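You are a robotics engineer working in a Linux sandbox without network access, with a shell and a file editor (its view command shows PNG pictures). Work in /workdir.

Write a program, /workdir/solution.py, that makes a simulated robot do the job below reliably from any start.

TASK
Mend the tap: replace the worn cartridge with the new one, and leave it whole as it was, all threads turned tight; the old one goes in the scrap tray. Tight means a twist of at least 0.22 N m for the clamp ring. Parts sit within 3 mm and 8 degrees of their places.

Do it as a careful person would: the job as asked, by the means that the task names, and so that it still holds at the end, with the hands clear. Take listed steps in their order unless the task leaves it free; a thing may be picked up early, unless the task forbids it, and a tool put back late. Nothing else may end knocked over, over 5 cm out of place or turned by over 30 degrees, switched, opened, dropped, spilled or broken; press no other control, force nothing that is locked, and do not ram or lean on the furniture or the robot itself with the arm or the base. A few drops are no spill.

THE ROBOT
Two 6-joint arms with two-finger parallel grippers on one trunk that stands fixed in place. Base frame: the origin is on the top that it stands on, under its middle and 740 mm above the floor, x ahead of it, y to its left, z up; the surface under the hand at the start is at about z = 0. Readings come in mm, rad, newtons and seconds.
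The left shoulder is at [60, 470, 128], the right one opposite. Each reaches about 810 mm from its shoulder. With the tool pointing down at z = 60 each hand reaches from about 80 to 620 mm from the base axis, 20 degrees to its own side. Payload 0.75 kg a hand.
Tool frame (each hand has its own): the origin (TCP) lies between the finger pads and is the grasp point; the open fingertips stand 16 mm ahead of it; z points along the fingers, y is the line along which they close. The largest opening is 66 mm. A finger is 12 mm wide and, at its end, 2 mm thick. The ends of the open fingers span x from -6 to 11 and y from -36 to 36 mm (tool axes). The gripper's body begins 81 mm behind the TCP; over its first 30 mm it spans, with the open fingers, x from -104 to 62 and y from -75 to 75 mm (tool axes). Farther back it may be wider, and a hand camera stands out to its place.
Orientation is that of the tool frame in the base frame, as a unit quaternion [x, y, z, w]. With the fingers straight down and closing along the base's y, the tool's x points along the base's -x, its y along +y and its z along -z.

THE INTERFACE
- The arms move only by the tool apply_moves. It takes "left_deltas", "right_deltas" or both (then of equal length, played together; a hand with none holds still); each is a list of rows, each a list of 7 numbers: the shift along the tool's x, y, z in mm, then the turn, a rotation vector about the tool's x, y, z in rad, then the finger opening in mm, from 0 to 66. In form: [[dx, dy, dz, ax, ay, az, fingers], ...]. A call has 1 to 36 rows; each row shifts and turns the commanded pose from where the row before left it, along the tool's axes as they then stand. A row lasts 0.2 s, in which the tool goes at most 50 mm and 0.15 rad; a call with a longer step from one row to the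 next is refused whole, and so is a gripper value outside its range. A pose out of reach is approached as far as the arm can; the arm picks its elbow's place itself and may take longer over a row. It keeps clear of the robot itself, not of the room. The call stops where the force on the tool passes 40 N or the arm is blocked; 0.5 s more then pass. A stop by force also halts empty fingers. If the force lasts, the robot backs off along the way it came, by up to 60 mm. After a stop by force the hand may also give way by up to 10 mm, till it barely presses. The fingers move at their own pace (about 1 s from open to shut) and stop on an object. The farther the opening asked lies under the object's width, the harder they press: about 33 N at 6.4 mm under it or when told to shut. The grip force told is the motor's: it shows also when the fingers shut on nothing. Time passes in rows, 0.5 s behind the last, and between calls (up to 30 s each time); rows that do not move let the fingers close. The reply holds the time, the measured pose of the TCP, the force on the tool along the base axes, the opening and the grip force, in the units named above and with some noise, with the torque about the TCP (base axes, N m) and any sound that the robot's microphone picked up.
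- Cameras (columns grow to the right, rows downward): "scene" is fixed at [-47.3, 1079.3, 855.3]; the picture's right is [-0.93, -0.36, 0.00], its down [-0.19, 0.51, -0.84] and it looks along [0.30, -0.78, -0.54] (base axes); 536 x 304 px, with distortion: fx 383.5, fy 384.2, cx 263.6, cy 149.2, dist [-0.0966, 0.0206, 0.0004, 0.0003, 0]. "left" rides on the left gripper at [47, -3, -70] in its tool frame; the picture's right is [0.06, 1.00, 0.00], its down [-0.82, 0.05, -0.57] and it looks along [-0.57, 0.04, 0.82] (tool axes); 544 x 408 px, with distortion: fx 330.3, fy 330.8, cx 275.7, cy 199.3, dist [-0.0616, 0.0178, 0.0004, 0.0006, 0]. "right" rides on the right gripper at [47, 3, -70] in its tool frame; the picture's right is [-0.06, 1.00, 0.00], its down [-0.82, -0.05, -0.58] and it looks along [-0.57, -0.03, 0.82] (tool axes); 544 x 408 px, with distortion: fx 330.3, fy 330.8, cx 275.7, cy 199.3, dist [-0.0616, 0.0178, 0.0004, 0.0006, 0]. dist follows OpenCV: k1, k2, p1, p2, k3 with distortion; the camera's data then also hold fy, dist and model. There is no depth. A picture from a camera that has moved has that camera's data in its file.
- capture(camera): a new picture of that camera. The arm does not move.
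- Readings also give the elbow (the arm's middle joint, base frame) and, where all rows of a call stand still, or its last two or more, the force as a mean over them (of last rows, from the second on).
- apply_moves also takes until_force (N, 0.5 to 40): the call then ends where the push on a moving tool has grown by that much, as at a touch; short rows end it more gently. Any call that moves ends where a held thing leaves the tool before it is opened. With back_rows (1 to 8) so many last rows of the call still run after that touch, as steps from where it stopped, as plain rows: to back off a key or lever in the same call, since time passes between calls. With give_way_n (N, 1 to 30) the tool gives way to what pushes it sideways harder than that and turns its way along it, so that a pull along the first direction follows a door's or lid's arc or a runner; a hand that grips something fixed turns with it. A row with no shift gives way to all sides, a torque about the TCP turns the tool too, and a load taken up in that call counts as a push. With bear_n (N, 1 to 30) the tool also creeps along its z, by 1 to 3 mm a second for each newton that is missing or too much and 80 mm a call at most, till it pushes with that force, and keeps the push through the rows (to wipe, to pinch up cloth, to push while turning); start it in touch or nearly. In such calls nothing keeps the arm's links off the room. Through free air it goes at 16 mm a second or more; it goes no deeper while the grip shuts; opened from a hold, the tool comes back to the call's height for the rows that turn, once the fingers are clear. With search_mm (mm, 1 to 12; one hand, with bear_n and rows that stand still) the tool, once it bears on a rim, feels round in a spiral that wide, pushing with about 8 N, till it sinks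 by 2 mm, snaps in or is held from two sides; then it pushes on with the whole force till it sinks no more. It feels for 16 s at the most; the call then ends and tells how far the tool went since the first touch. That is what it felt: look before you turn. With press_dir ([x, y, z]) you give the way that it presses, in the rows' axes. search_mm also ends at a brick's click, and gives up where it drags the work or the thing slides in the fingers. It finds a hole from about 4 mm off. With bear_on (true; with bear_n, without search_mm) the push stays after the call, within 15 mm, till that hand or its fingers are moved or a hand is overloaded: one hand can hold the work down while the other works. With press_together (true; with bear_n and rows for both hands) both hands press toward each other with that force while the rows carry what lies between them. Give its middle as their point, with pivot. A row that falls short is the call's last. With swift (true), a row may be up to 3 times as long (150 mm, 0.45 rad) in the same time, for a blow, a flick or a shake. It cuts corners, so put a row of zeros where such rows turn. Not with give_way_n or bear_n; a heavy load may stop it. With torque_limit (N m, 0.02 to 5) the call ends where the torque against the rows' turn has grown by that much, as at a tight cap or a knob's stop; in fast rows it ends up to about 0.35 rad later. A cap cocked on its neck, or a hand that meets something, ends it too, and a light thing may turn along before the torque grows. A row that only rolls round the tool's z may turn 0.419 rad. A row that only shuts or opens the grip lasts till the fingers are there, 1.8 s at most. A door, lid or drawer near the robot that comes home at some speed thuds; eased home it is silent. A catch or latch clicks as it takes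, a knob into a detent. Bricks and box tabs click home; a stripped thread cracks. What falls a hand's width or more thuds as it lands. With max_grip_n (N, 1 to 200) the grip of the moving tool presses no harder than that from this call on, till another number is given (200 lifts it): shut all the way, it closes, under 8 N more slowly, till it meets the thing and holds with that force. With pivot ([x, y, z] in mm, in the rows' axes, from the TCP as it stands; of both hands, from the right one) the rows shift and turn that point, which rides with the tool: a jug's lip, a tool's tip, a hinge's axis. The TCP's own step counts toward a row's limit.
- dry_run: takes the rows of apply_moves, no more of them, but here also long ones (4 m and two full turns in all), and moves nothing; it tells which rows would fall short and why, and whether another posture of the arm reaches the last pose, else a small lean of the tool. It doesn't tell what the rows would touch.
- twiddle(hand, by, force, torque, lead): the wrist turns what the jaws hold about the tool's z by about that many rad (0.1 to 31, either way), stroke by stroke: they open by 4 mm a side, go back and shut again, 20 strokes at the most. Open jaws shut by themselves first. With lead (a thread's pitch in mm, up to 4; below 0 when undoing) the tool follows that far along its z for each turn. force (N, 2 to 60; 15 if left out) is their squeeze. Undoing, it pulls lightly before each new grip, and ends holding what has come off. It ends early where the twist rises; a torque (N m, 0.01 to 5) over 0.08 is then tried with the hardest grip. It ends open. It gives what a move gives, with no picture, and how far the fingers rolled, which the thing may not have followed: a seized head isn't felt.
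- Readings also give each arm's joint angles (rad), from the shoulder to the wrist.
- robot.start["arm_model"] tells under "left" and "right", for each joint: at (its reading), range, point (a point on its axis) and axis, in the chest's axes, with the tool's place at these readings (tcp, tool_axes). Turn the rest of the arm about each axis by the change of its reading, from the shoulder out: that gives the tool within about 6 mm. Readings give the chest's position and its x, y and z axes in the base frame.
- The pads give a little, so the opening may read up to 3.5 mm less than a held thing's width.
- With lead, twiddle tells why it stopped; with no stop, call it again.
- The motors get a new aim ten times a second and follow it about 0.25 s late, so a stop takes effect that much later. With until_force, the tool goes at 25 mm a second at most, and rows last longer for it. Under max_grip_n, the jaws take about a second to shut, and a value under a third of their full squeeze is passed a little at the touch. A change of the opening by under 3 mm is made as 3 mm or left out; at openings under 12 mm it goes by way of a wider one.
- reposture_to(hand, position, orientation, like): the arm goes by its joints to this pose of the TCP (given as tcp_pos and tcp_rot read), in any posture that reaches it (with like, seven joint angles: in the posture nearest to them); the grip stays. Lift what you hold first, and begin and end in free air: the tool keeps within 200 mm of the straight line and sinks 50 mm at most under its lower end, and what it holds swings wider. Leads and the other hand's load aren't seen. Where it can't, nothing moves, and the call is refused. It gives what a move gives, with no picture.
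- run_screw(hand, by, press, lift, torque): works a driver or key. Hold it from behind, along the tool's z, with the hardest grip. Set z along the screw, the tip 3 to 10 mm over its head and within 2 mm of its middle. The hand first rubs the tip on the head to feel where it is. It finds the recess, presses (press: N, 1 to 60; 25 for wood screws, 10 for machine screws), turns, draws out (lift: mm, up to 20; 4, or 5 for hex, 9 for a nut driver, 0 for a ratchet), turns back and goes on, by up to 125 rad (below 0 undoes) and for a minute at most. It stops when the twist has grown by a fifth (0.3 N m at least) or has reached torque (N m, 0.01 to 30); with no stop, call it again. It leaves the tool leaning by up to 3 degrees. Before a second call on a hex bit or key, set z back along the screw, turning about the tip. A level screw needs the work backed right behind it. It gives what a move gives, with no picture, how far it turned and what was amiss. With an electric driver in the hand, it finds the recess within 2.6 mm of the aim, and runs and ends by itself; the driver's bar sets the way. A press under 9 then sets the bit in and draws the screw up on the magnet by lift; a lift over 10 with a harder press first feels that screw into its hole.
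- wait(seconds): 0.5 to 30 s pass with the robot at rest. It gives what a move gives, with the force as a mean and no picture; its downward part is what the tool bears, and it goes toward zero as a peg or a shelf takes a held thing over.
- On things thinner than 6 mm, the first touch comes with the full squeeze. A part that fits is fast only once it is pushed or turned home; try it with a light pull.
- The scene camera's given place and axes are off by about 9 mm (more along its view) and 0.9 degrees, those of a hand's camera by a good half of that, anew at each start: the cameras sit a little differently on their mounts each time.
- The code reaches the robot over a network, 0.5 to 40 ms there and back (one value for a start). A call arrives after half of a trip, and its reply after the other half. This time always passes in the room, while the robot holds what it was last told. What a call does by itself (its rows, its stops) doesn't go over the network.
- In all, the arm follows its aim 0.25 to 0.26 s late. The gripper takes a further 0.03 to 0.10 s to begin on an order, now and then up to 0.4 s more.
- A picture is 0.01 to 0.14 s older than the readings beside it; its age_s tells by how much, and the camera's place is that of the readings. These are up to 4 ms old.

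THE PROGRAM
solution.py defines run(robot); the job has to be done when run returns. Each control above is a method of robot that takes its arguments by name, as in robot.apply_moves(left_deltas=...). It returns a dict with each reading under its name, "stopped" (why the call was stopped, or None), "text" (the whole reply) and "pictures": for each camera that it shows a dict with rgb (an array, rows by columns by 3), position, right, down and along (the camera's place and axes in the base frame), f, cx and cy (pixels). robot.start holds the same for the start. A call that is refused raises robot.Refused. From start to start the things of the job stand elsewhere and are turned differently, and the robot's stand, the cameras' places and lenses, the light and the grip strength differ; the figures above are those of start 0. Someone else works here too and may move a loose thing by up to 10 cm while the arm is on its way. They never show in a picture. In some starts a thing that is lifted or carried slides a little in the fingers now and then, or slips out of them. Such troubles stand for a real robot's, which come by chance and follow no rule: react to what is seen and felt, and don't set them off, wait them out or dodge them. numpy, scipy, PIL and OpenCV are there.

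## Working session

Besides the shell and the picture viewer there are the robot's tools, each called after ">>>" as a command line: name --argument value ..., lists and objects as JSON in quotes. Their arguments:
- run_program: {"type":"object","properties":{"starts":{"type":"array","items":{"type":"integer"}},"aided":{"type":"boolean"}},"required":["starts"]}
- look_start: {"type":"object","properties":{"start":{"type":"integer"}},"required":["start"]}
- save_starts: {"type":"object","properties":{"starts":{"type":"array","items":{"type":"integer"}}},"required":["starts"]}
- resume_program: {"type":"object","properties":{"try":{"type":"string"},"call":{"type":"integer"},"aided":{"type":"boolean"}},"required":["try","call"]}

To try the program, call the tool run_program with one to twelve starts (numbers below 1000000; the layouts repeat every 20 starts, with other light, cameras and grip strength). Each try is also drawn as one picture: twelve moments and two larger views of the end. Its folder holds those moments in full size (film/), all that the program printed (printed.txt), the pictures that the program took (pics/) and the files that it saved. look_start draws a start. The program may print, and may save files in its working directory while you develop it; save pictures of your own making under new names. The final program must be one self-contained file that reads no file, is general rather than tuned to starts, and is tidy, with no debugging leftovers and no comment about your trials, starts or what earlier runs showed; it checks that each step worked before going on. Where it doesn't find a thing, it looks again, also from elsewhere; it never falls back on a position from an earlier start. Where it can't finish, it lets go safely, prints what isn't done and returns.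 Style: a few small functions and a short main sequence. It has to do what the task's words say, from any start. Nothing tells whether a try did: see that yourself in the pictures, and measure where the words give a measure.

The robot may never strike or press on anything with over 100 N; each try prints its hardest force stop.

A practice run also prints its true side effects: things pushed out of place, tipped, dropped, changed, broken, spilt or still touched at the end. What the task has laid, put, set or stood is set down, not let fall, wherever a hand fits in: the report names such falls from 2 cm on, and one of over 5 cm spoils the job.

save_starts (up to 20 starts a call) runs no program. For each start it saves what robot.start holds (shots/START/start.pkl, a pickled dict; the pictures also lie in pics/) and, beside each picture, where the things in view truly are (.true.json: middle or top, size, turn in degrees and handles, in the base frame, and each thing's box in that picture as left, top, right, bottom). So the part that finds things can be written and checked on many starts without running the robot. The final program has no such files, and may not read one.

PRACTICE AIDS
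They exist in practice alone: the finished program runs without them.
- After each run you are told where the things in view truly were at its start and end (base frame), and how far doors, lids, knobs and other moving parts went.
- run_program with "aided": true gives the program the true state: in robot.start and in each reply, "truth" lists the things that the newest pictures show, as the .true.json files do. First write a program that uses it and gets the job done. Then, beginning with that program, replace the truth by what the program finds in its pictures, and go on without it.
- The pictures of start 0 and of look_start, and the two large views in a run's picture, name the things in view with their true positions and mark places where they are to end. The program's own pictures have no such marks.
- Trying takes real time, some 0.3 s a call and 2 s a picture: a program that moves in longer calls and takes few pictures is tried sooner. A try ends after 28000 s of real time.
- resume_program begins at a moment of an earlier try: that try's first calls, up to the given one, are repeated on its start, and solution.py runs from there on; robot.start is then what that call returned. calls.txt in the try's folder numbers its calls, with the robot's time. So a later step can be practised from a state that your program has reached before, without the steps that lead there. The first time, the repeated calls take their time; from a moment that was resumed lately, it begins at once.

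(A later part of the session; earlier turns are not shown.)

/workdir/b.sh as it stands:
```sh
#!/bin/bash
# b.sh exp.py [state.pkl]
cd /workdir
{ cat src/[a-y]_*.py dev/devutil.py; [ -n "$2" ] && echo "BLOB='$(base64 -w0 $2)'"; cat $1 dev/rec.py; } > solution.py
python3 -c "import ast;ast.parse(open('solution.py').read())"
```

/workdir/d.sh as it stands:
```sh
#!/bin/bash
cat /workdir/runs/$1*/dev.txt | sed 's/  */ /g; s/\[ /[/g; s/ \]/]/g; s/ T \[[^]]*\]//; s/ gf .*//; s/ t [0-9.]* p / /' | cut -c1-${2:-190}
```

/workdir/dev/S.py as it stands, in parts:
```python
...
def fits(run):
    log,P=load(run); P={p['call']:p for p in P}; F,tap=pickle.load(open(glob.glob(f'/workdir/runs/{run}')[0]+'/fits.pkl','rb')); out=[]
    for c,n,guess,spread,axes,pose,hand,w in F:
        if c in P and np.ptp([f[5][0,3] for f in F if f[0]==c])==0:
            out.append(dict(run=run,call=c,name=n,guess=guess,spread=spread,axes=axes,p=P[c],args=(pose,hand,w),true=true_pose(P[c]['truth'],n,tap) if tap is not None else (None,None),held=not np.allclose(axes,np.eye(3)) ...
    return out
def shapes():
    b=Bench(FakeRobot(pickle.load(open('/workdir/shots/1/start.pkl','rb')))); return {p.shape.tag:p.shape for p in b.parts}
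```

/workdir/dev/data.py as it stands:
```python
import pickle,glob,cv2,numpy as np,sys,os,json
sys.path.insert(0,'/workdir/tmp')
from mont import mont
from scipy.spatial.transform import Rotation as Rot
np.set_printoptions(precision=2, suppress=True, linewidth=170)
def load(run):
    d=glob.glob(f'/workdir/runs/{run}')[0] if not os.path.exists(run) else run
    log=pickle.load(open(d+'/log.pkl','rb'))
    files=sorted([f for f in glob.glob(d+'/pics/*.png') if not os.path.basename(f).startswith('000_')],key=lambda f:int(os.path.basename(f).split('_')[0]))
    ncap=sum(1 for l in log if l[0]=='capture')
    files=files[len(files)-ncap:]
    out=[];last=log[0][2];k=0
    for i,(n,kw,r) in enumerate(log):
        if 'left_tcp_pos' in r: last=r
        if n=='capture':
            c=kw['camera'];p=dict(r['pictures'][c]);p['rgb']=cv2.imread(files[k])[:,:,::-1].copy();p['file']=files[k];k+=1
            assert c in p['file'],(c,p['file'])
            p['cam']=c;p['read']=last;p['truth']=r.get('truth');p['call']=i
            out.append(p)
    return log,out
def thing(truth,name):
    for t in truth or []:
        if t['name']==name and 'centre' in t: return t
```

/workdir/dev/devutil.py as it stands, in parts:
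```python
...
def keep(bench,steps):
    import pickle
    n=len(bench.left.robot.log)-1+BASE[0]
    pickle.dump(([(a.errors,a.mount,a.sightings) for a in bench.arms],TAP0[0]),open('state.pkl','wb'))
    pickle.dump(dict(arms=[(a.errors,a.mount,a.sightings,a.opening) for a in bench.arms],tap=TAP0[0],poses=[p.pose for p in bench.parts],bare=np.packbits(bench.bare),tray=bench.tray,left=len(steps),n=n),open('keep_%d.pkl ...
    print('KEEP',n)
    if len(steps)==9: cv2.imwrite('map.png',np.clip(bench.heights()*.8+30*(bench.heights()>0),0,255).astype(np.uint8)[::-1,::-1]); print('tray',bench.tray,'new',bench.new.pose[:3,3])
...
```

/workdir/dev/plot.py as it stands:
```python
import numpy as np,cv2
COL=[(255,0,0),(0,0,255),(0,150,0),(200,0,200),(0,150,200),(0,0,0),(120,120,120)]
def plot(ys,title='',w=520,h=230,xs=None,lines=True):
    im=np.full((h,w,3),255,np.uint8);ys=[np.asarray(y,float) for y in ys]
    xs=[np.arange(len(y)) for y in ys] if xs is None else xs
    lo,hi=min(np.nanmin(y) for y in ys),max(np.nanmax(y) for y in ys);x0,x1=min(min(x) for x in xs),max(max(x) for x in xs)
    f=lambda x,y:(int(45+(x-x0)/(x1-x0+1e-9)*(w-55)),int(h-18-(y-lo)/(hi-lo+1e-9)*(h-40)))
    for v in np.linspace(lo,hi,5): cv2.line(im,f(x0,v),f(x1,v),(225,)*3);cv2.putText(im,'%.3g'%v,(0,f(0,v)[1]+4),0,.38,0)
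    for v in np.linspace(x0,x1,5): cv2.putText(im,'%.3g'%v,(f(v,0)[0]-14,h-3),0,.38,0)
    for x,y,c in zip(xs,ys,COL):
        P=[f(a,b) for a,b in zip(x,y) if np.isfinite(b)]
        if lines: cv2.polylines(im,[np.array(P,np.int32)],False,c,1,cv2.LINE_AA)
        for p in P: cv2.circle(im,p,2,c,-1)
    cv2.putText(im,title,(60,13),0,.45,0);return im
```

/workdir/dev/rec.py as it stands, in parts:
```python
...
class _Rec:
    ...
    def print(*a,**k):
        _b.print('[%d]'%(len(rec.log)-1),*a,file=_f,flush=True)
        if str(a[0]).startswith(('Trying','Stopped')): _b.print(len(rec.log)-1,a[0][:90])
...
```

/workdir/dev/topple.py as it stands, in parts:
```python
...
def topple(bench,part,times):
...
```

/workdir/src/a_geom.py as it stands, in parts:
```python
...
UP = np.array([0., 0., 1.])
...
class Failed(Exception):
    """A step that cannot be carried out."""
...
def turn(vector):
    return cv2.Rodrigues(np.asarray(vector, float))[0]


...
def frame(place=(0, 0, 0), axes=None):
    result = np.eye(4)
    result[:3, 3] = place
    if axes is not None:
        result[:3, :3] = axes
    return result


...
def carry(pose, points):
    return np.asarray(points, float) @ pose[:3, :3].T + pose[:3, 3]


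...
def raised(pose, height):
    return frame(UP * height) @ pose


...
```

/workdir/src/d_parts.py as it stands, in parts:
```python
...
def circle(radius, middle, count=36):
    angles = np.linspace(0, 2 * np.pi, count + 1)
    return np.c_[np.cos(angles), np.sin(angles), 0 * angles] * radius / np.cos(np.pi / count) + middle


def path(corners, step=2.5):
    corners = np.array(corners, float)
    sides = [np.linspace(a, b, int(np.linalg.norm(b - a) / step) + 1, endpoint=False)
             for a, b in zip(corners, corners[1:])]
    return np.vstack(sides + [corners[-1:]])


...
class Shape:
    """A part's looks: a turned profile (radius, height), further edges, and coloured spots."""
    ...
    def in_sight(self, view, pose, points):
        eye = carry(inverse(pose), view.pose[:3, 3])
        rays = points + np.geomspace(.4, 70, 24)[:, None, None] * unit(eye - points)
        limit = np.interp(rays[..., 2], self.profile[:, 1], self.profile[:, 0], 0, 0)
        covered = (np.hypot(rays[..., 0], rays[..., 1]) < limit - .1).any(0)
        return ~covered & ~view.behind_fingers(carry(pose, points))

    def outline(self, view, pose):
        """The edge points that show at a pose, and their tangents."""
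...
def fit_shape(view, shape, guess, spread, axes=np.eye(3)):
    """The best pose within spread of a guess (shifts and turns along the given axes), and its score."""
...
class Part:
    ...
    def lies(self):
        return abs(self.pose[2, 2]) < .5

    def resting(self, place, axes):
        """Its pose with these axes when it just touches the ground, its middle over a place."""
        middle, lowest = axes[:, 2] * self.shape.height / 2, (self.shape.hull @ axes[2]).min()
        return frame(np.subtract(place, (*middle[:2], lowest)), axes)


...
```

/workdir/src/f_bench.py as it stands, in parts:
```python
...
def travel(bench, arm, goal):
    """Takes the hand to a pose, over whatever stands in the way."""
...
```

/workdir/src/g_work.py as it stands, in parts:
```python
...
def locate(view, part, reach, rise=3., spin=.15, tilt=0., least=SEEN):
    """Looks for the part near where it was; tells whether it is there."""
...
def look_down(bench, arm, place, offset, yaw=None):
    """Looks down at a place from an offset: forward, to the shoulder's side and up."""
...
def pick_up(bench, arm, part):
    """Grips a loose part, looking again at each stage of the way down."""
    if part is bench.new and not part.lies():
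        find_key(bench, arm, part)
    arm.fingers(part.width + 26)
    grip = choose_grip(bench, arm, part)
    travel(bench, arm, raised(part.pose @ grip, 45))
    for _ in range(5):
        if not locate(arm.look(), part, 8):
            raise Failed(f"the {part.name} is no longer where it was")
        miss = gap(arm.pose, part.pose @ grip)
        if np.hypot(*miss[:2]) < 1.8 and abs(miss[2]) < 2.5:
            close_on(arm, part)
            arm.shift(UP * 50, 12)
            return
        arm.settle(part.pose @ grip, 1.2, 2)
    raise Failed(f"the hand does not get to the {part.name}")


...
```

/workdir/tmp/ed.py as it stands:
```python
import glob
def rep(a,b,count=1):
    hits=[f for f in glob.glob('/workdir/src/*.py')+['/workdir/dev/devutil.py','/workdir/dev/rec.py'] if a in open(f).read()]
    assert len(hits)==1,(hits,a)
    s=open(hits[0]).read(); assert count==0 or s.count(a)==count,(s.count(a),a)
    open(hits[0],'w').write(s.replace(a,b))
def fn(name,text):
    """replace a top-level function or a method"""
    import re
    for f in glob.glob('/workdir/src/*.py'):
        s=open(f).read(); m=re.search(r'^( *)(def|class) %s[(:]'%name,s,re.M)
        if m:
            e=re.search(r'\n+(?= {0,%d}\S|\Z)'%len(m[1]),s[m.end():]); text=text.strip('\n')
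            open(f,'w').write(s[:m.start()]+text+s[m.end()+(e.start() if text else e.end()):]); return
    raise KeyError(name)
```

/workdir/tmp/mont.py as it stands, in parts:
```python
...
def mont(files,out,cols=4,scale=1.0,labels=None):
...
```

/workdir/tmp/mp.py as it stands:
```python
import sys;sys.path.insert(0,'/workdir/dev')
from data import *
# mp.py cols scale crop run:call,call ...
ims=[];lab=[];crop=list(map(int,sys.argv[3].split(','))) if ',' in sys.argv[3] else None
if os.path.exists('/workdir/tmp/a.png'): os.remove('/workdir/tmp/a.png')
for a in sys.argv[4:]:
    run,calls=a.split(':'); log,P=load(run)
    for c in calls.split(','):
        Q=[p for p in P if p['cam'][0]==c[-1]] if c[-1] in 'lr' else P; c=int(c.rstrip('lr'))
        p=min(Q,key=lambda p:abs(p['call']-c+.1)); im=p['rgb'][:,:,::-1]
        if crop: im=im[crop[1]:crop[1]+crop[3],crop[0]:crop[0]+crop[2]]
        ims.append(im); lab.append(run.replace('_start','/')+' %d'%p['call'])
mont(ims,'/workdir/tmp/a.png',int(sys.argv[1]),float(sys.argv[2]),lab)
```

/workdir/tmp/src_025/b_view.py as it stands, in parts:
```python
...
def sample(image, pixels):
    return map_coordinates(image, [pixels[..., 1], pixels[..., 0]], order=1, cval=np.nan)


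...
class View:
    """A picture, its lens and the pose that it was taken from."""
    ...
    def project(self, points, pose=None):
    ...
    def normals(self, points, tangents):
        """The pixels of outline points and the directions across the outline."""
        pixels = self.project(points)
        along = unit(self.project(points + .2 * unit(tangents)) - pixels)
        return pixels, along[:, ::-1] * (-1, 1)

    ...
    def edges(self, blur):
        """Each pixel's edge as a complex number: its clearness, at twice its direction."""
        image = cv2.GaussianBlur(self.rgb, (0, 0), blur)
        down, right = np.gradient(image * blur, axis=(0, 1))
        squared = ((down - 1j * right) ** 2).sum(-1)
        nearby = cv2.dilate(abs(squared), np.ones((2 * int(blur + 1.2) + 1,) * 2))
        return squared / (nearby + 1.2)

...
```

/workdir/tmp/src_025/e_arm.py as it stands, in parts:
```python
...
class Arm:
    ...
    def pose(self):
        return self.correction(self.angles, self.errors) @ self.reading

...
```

```bash
cd /workdir; ./d.sh 027_start128 140 | grep -v -E 'wobble|tight|stroke|settle' | head -90
```

```text
[0] KEEP 272
[0] TOPPLE ring
[4] locate ring l 0.69 [59.6 130.5 -0.] tilt [-0. 0.] ERR [0.6 -0.5 -0.] yaw 0 | true tilt 0 
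[5] topple grip (np.float64(1.5707963267948966), np.float64(0.7000006160147967)) 9.233003143210388
[7] locate ring l 0.61 [58.9 131.5 -0.1] tilt [0. -0.] ERR [-0.1 0.5 -0.1] yaw 0 | true tilt 0 
[9] locate ring l 0.69 [59.1 131.5 -0.6] tilt [-0. -0.] ERR [0.1 0.5 -0.6] yaw 0 | true tilt 0 
[11] held ring l 0.68 [59.6 131.9 -0.4] tilt [0.3 0.1] ERR [-0.3 0.9 -0.4] yaw 0 | true tilt 0 hand [-8.8 0.1 21.7]
[14] held ring l 0.48 [78.1 136.8 95.6] tilt [-56.8 -2.6] ERR [-0.7 0. 0.8] yaw 0 | true tilt 81 hand [-9. -0.1 20.5]
[16] held ring l 0.50 [79. 124.9 50.3] tilt [-56. -1.9] ERR [-0.6 0.3 -0.1] yaw 0 | true tilt 80 hand [-7.8 0.1 22.]
[18] lower l [57.97 129.64 38.1] tilt [1.51 -42.38] yaw 2.1 F [0.5 -1.8 3.9] w 43.2
[19] lower l [57.9 129.53 35.64] tilt [1.33 -42.4] yaw 2.0 F [0.4 -1.5 4.3] w 43.2
[20] lower l [58.13 129.53 32.26] tilt [1.19 -42.05] yaw 1.9 F [0. -1.4 3.6] w 43.2
[21] lower l [59.05 129.14 31.78] tilt [0.95 -42.43] yaw 1.6 F [-2. 1.7 8.5] w 43.2
[23] held ring l 0.51 [80.1 129.7 19.1] tilt [-55.9 -1.8] ERR [-0.4 0.1 -1.2] yaw 0 | true tilt 83 hand [-7. 0.1 23.6]
[25] TOPPLED
[25] KEEP 297
[25] BRING ring to_tap
[27] locate ring l 0.25 [60. 138.4 0.] tilt [0. 0.] ERR [-2. -5.6 -4.] yaw 0 | true tilt 90 
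[27] search [0.29 0.29 0.29 0.28 0.47 0.35 0.3 0.36 0.27 0.27 0.27 0.27]
[27] search 89 ring l 0.47 [45.4 143.8 22.1] tilt [57.3 1.7] ERR [0.4 0.3 1.1] yaw -0 | true tilt 90 
[29] search [0.29 0.29 0.29 0.3 0.48 0.27 0.42 0.29 0.31 0.3 0.31 0.3]
[29] search 89 ring l 0.48 [45. 143.8 22.1] tilt [57.3 1.4] ERR [-0. 0.2 1.1] yaw 0 | true tilt 90 
[30] grip (np.float64(-3.141592653589793), np.float64(0.8707954072346231)) 230.76331868381635
[32] locate ring l 0.03 [37.3 139.3 25.] tilt [56.9 6.6] ERR [-7.8 -2.7 4.] yaw 0 | true tilt 90 
[32] Trying again: the ring is no longer where it was.
[34] BRING ring to_tap
[36] locate ring l 0.51 [45. 143.9 22.1] tilt [57.3 1.9] ERR [-0. 0.4 1.1] yaw 0 | true tilt 90 
[37] grip (np.float64(-3.141592653589793), np.float64(0.8707954386056602)) 230.7633848316645
[39] locate ring l 0.07 [37.2 141.7 25.1] tilt [57.2 3.2] ERR [-7.9 -1.4 4.1] yaw 0 | true tilt 90 
[39] Trying again: the ring is no longer where it was.
[41] BRING ring to_tap
[43] locate ring l 0.48 [45.1 143.7 22.1] tilt [57.3 1.8] ERR [0.1 0.2 1.1] yaw -0 | true tilt 90 
[44] grip (np.float64(-3.141592653589793), np.float64(0.8707960736309239)) 230.76329992766324
[46] locate ring l 0.05 [37.8 132.9 24.3] tilt [56.7 7.9] ERR [-7.4 -8.7 3.3] yaw 0 | true tilt 90 
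[46] Trying again: the ring is no longer where it was.
[48] BRING ring to_tap
[50] locate ring l 0.51 [45.1 143.9 22.1] tilt [57.3 1.4] ERR [0.1 0.3 1.1] yaw 0 | true tilt 90 
[51] grip (np.float64(-3.141592653589793), np.float64(0.8707961384570992)) 230.76356383531015
[53] locate ring l 0.03 [40. 143.5 19.5] tilt [56.9 -7.] ERR [-5.1 -2.6 -1.5] yaw 0 | true tilt 90 
[53] Trying again: the ring is no longer where it was.
[55] BRING ring to_tap
[57] locate ring l 0.52 [45.1 144.2 22.1] tilt [57.3 1.9] ERR [0.1 0.7 1.1] yaw -0 | true tilt 90 
[58] grip (np.float64(-3.141592653589793), np.float64(0.8707967855377265)) 230.76344046277933
[60] locate ring l 0.05 [37.4 140.7 25.1] tilt [57.2 3.9] ERR [-7.6 -2.1 4.1] yaw 0 | true tilt 90 
[60] Trying again: the ring is no longer where it was.
[62] BRING ring to_tap
[64] locate ring l 0.51 [45. 143.8 22.1] tilt [57.3 1.8] ERR [-0. 0.3 1.1] yaw 0 | true tilt 90 
[65] grip (np.float64(-3.141592653589793), np.float64(0.8707959260268834)) 230.7635252229353
[67] locate ring l 0.06 [44.2 143.3 21.3] tilt [57.3 1.6] ERR [-0.8 -0.2 0.3] yaw 0 | true tilt 90 
[67] Trying again: the ring is no longer where it was.
[67] Stopped, as the ring is no longer where it was. Not done: ring to_tap, shroud to_tap, lever to_tap, worn cartridge to_tray
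```

```bash
cd /workdir; python3 tmp/mp.py 3 1 - 027_start128:9,16,23,27,29,32
```

```text
(no output)
```

View /workdir/tmp/a.png

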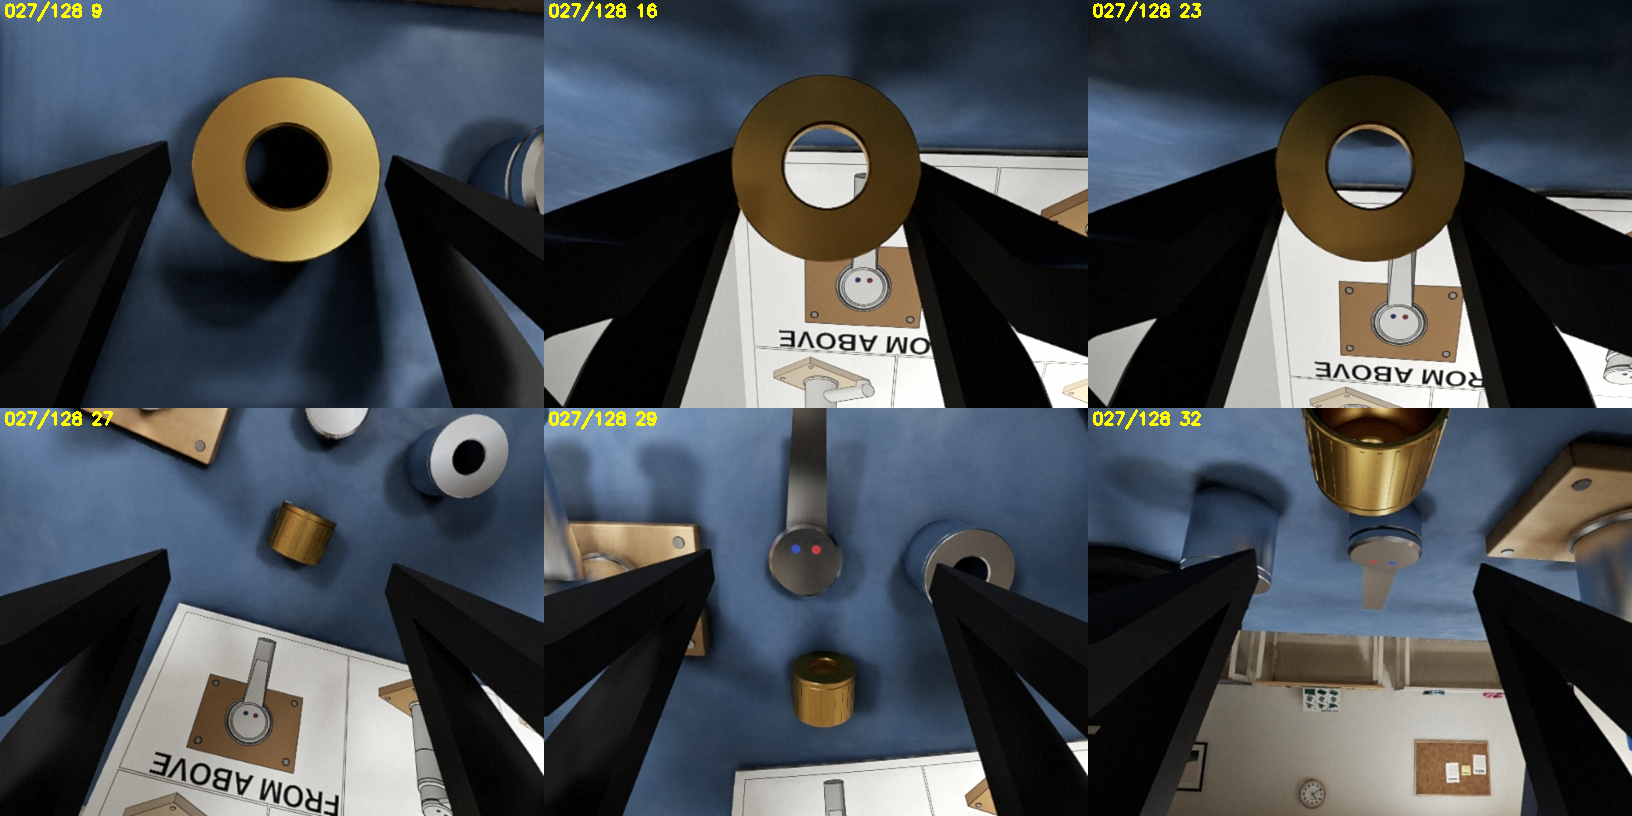

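```bash
cd /workdir; cat > tmp/t21.py <<'E'
import sys;sys.path.insert(0,'/workdir/dev')
from S import *
SH=shapes()
def overlay(v,shape,pose,half=70,k=4):
    pts,tan=shape.outline(v,pose); px=v.project(carry(pose,pts)); c=px.mean(0).astype(int); half=int(np.ptp(px,axis=0).max()*.62); k=480/(2*half)
    M=np.array([[k,0,-(c[0]-half)*k],[0,k,-(c[1]-half)*k]])
    im=cv2.warpAffine((255*(v.rgb/255)**.6).astype(np.uint8)[:,:,::-1],M,(480,480),flags=cv2.INTER_CUBIC)
    for p in px: cv2.circle(im,tuple((M@[*p,1]).round().astype(int).tolist()),2,(0,0,255),-1)
    return im
if __name__=='__main__':
  ims=[];lab=[]
  for a in sys.argv[1:]:
    run,call,idx=a.split(':'); F=[f for f in fits(run) if f['call']==int(call)]
    for i in idx.split(','):
        f=F[int(i)]; v=View(f['p'],*f['args']); pose,s=fit_shape(v,SH[f['name']],f['guess'],f['spread'],f['axes'])
        ims.append(overlay(v,SH[f['name']],pose)); lab.append('%s %s %.2f'%(call,i,s))
  mont(ims,'/workdir/tmp/a.png',3,1,lab)
E
python3 tmp/t21.py 027_start128:29:4,6 026_start128:10:0 026_start128:7:0 027_start128:27:5,7
```

```text
(no output)
```

View /workdir/tmp/a.png

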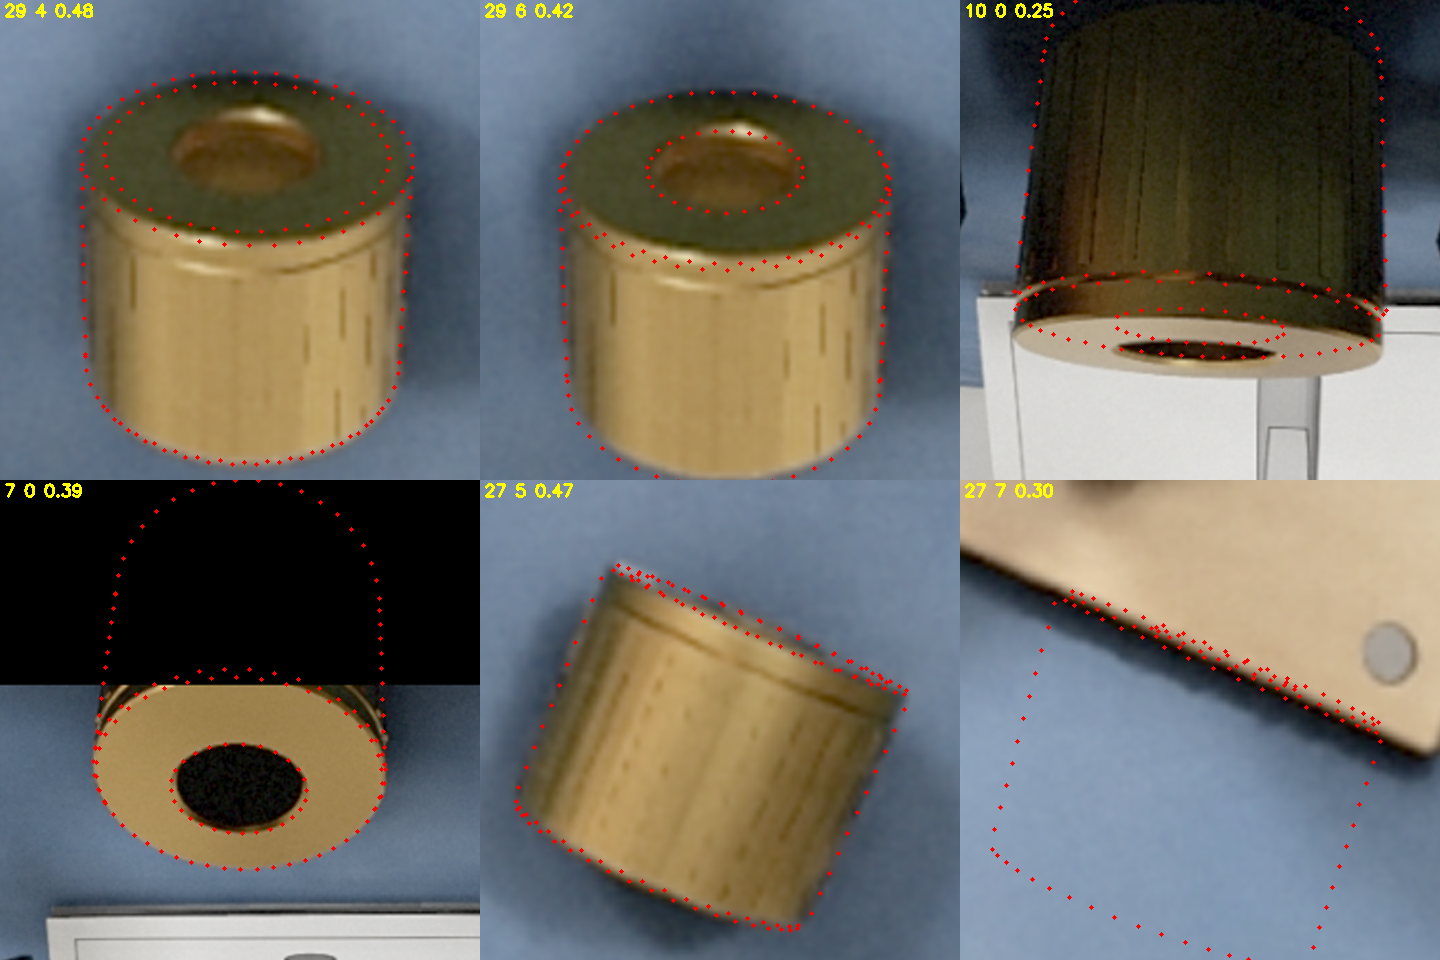

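```bash
cd /workdir; cat > tmp/t22.py <<'E'
import sys;sys.path.insert(0,'/workdir/dev')
from S import *
SH=shapes()
for name in ('ring','shroud'):
  sh=SH[name]; zs=sh.height-np.arange(0,7,.4); R=[]
  for r in ('025_start127','025_start128','025_start129','025_start130'):
    for f in [f for f in fits(r) if f['name']==name and f['held']][::3]:
        v=View(f['p'],*f['args']); pose,s=fit_shape(v,sh,f['guess'],f['spread'],f['axes']); e=v.edges(.8); row=[]
        for z in zs:
            one=Shape(sh.profile,[(sh.radius,z)],[],{}); pts=one.points; ok=sh.in_sight(v,pose,pts*(1,1,0)+UP*20)
            px,n=v.normals(carry(pose,pts[ok]),one.tangents[ok]@pose[:3,:3].T); al=((n[:,::-1]*(1,-1))@(1,1j))**2
            row.append(np.nanmean(((sample(e.real,px)+1j*sample(e.imag,px))*al.conj()).real))
        R.append(row)
  print(name,len(R)); print(zs); print(np.nanmean(R,0))
E
python3 tmp/t22.py
```

```text
ring 16
[34.  33.6 33.2 32.8 32.4 32.  31.6 31.2 30.8 30.4 30.  29.6 29.2 28.8 28.4 28.  27.6 27.2]
[0.28 0.52 0.7  0.58 0.37 0.23 0.2  0.29 0.44 0.46 0.27 0.24 0.36 0.41 0.32 0.21 0.16 0.18]
shroud 18
[46.  45.6 45.2 44.8 44.4 44.  43.6 43.2 42.8 42.4 42.  41.6 41.2 40.8 40.4 40.  39.6 39.2]
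[0.2  0.39 0.56 0.53 0.36 0.24 0.19 0.17 0.2  0.3  0.45 0.46 0.28 0.23 0.39 0.49 0.41 0.28]
```

```bash
cd /workdir/tmp && cat > e34.py <<'E'
from ed import *
rep("travel(bench, arm, raised(part.pose @ grip, 45))","travel(bench, arm, raised(part.pose @ grip @ frame((0, 0, -25)), 20))")
E
python3 e34.py; cd ..; { cat dev/topple.py; cat <<'E'
def tour(bench,arm,part,tag):
    arm.opening=66.
    v=look_down(bench,arm,part.middle,(-30,0,270)); locate(v,part,25,0,.3); locate(v,part,8,0,.3,least=.2)
    DATA.append((CALLS[0],part.shape.tag,tag,part.pose.copy()))
    a=np.arctan2(part.pose[1,2],part.pose[0,2]) if part.lies() else 1.
    for off,yaw in (((-50,0,220),None),((-140,0,220),a),((-90,0,150),a),((-140,0,220),a+np.pi),((-90,0,150),a+np.pi),((-20,0,150),a+np.pi/2)):
        try: v=look_down(bench,arm,part.middle,off,yaw)
        except Failed as e: print(e); continue
        locate(v,part,8,0,.2,least=.2); DATA.append((CALLS[0],part.shape.tag,tag,part.pose.copy()))
DATA=[]
_set_down=set_down
def bring(bench,step,part):
    global find,let_go
    import pickle
    arm=bench.left; _find=find; _let_go=let_go; last=[]
    def let_go(arm): last.append(arm.load.pose.copy()); _let_go(arm)
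    try:
      for part in (bench.ring,bench.shroud):
        find=_find; topple(bench,part,1); find=lambda *a:None
        P=last[-1]; part.pose=P; part.pose=part.resting(part.middle*(1,1,0),turn(UP*np.arctan2(P[1,2],P[0,2]))@turn((0,np.pi/2,0)))
        tour(bench,arm,part,'lying')
        topple(bench,part,1)
        part.pose=last[-1]; part.pose=part.resting(part.middle*(1,1,0),turn((0,np.pi,0)))
        tour(bench,arm,part,'inverted')
      keep(bench,[0]*4)
    finally: pickle.dump(DATA,open('data.pkl','wb'))
    raise Failed('done')
E
} > tmp/tp.py; ./b.sh tmp/tp.py runs/025_start128/keep_272.pkl
```

```text
(no output)
```

>>> resume_program --try "025_start128" --call 272 --aided true

```text
start 128: the program ran to its end; ended at 629 s after 170 calls; force stops 0; side effects: none; picture: runs/028_start128/film.png
truly, at the start (base frame, mm): new cartridge middle [285.0, -36.0, 33.0], turned 162.0 degrees; tap lever middle [220.0, 100.0, 157.0], turned -90.0 degrees; chrome shroud middle [250.0, 100.0, 115.0], turned -90.0 degrees; scrap tray top [137.0, -86.0, 4.0], turned 25.0 degrees; leaflet middle [480.0, 394.0, 133.0], turned -82.0 degrees; scrap tray middle [137.0, -86.0, 13.0], turned 25.0 degrees
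truly, at the end (base frame, mm): 
170 Stopped, as done. Not done:
```

```bash
cd /workdir; ./d.sh 028_start128 130 | grep -v -E 'wobble|tight|stroke|settle|lower' | head -90
```

```text
[0] KEEP 272
[0] TOPPLE ring
[4] locate ring l 0.66 [59.7 130.3 0.] tilt [-0. 0.] ERR [0.7 -0.7 0.] yaw 0 | true tilt 0 
[5] topple grip (np.float64(1.5707963267948966), np.float64(0.700000266560075)) 9.693271394191918
[7] locate ring l 0.61 [59. 131.5 -0.4] tilt [0. 0.] ERR [0. 0.5 -0.4] yaw 0 | true tilt 0 
[10] locate ring l 0.68 [59.3 131.5 -0.6] tilt [0. 0.] ERR [0.3 0.5 -0.6] yaw 0 | true tilt 0 
[12] held ring l 0.67 [58.9 131.5 -0.5] tilt [0.3 -0.2] ERR [-0. 0.5 -0.5] yaw 0 | true tilt 0 hand [-7.8 0. 21.6]
[15] held ring l 0.51 [79. 136.8 94.9] tilt [-56.4 -2.2] ERR [-0.7 0.1 -0.1] yaw 0 | true tilt 81 hand [-7.3 0. 21.5]
[17] held ring l 0.48 [80.5 125. 53.9] tilt [-57. -1.6] ERR [-1.4 -0.5 0.7] yaw 0 | true tilt 82 hand [-7.9 0. 20.6]
[23] held ring l 0.54 [78.1 129.5 21.8] tilt [-56.2 -0.9] ERR [-0.5 0.2 0.1] yaw 0 | true tilt 79 hand [-7.6 0.1 21.4]
[25] TOPPLED
[28] locate ring l 0.29 [76.5 144.6 22.1] tilt [-57.2 3.2] ERR [1.5 0.6 1.1] yaw -0 | true tilt 90 
[28] locate ring l 0.29 [76.5 144.7 22.1] tilt [-57.2 3.2] ERR [1.5 0.6 1.1] yaw 0 | true tilt 90 
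[30] locate ring l 0.29 [79.4 143.5 22.1] tilt [-57.3 -1.8] ERR [4.4 -2.1 1.1] yaw 0 | true tilt 90 
[32] locate ring l 0.40 [73.9 145.1 22.1] tilt [-57.2 -2.5] ERR [-1.1 -0.6 1.1] yaw 0 | true tilt 90 
[34] locate ring l 0.39 [75.2 143.5 22.1] tilt [-57.3 -0.] ERR [0.2 -1.5 1.1] yaw -0 | true tilt 90 
[36] locate ring l 0.50 [75.4 144.5 22.1] tilt [-57.3 0.6] ERR [0.4 -0.3 1.1] yaw -0 | true tilt 90 
[38] locate ring l 0.32 [75.1 144.4 22.1] tilt [-57.3 0.7] ERR [0.1 -0.4 1.1] yaw -0 | true tilt 90 
[40] locate ring l 0.49 [75. 143.9 22.1] tilt [-57.3 -0.8] ERR [-0. -1.4 1.1] yaw -0 | true tilt 90 
[40] TOPPLE ring
[41] topple grip (np.float64(-3.141592653589793), np.float64(2.27079421228811)) 132.57040163839312
[43] locate ring l 0.54 [75.8 144.6 19.3] tilt [-57.3 -0.7] ERR [0.8 -0.6 -1.7] yaw 0 | true tilt 90 
[48] locate ring l 0.46 [75.2 144.9 20.4] tilt [-57.3 -1.5] ERR [0.2 -0.5 -0.6] yaw 0 | true tilt 90 
[50] held ring l 0.44 [76.3 144.3 13.9] tilt [-57.3 -1.2] ERR [1.3 -1. -7.5] yaw -0 | true tilt 90 hand [-14.2 -0.3 1.3]
[54] held ring l 0.58 [56.8 130.8 112.5] tilt [-6.9 0.7] ERR [-1.3 0. 0.6] yaw -0 | true tilt 172 hand [-8.4 0.1 -5.1]
[56] held ring l 0.54 [64. 129. 67.] tilt [-7.8 -1.] ERR [-0.3 -0.3 0.2] yaw -0 | true tilt 171 hand [-8.7 0.1 -4.7]
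[63] held ring l 0.41 [64. 128.1 37.4] tilt [-7.6 -0.3] ERR [-1.3 0.1 0.5] yaw -0 | true tilt 171 hand [-8.5 0. -5.]
[65] TOPPLED
[68] locate ring l 0.56 [60.9 127.5 34.] tilt [-0. -0.] 
[68] locate ring l 0.56 [60.9 127.5 34.] tilt [-0. 0.] 
[70] locate ring l 0.53 [60.9 127.7 34.] tilt [-0. 0.] 
[72] locate ring l 0.52 [59.6 127.3 34.] tilt [-0. 0.] 
[75] locate ring l 0.47 [60.6 127.6 34.] tilt [-0. 0.] 
[77] locate ring l 0.46 [61.3 126.1 34.] tilt [-0. 0.] 
[79] locate ring l 0.32 [61.1 126.5 34.] tilt [-0. 0.] 
[81] locate ring l 0.45 [60.3 127.7 34.] tilt [-0. 0.] 
[81] TOPPLE shroud
[84] locate shroud l 0.44 [-28.4 219.9 0.] tilt [-0. 0.] 
[85] topple grip (np.float64(0.2617993877991494), np.float64(0.7000003560722812)) 0.006948285139498558
[87] locate shroud l 0.64 [-28.6 220.3 -1.4] tilt [-0. -0.] 
[90] locate shroud l 0.63 [-28.8 220. -1.1] tilt [-0. -0.] 
[92] held shroud l 0.67 [-29.2 220.9 -1.] tilt [0.5 -0.1] hand [-12.7 0.1 27.5]
[95] held shroud l 0.54 [-5. 227.8 99.2] tilt [-54.5 -15.8] hand [-12.3 0.4 27.1]
[97] held shroud l 0.55 [-6.6 225.8 50.6] tilt [-54.3 -15.5] hand [-12.4 0.6 27.6]
[104] held shroud l 0.58 [-6.3 224.2 23.8] tilt [-54.8 -14.2] hand [-12.5 0.4 27.4]
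[106] TOPPLED
[109] locate shroud l 0.26 [2.9 216.5 25.2] tilt [-55.4 -14.7] 
[109] locate shroud l 0.26 [2.5 216.6 25.2] tilt [-55. -15.9] 
[111] locate shroud l 0.28 [2. 216.5 25.2] tilt [-55.6 -13.8] 
[113] locate shroud l 0.44 [-4.2 218.6 25.2] tilt [-55.5 -14.4] 
[115] locate shroud l 0.46 [-4.3 219.1 25.2] tilt [-55.4 -14.5] 
[117] locate shroud l 0.11 [1. 228.7 25.2] tilt [-52.4 -23.3] 
[119] locate shroud l 0.11 [3.8 224.9 25.2] tilt [-55.5 -14.1] 
[121] locate shroud l 0.39 [-4. 219. 25.2] tilt [-55.5 -14.3] 
[121] TOPPLE shroud
[122] topple grip (np.float64(-3.141592653589793), np.float64(2.2707986662721815)) 0.7788620359744863
[124] locate shroud l 0.54 [-3. 219.8 24.4] tilt [-55.5 -14.3] 
[127] locate shroud l 0.51 [-3.1 219.8 24.1] tilt [-55.7 -13.6] 
[129] held shroud l 0.48 [-3.5 219.8 23.] tilt [-55.6 -13.9] hand [-18. -0.1 -6.7]
[132] held shroud l 0.46 [-22.3 221.7 123.7] tilt [-9.6 -1.7] hand [-17.9 0. -6.7]
[134] held shroud l 0.31 [-26.2 219.7 81.2] tilt [-7.3 -1.8] hand [-20.6 0.2 -11.5]
[139] held shroud l 0.12 [-23.9 220.8 49.1] tilt [-13.1 -3.3] hand [-17.9 0.1 -6.7]
[139] held shroud l 0.25 [-18.4 222.7 37.5] tilt [-24.1 -7.2] hand [-15.4 0.3 6.1]
[143] held shroud l 0.25 [57.4 217.1 131.7] tilt [-14.7 -5.2] hand [-18.1 1.1 -4.1]
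[145] held shroud l 0.39 [65.4 212.1 85.8] tilt [-16. -6.7] hand [-17.8 0.2 -7.]
[152] held shroud l 0.39 [72. 218. 49.8] tilt [-22. -6.4] hand [-22.9 0. -2.5]
[154] TOPPLED
[157] locate shroud l 0.42 [46.8 213. 46.] tilt [-0. -0.] 
[157] locate shroud l 0.42 [46.8 213.1 46.] tilt [0. 0.] 
[159] locate shroud l 0.38 [46.1 212.2 46.] tilt [-0. 0.] 
[161] locate shroud l 0.29 [45.2 212.8 46.] tilt [0. 0.] 
[163] locate shroud l 0.28 [45.4 212.7 46.] tilt [0. 0.] 
[165] locate shroud l 0.40 [46. 211.3 46.] tilt [0. 0.] 
[167] locate shroud l 0.45 [45.9 211.7 46.] tilt [0. 0.] 
[170] locate shroud l 0.48 [45.5 213.1 46.] tilt [0. 0.] 
[170] KEEP 442
[170] Stopped, as done. Not done: ring to_tap, shroud to_tap, lever to_tap, worn cartridge to_tray
```

```bash
cd /workdir; sed -i "s/mont(ims,'\/workdir\/tmp\/a.png',3,1,lab)/mont(ims,'\/workdir\/tmp\/a.png',*((3,1) if len(ims)<7 else (7,.5)),lab)/; s/tolist()),2,/tolist()),2,/" tmp/t21.py; python3 tmp/t21.py $(for c in 28 30 32 34 36 38 40 68 70 72 75 77 79 81 109 111 113 115 117 119 121 157 159 161 163 165 167 170; do echo 028_start128:$c:-1; done)
```

```text
(no output)
```

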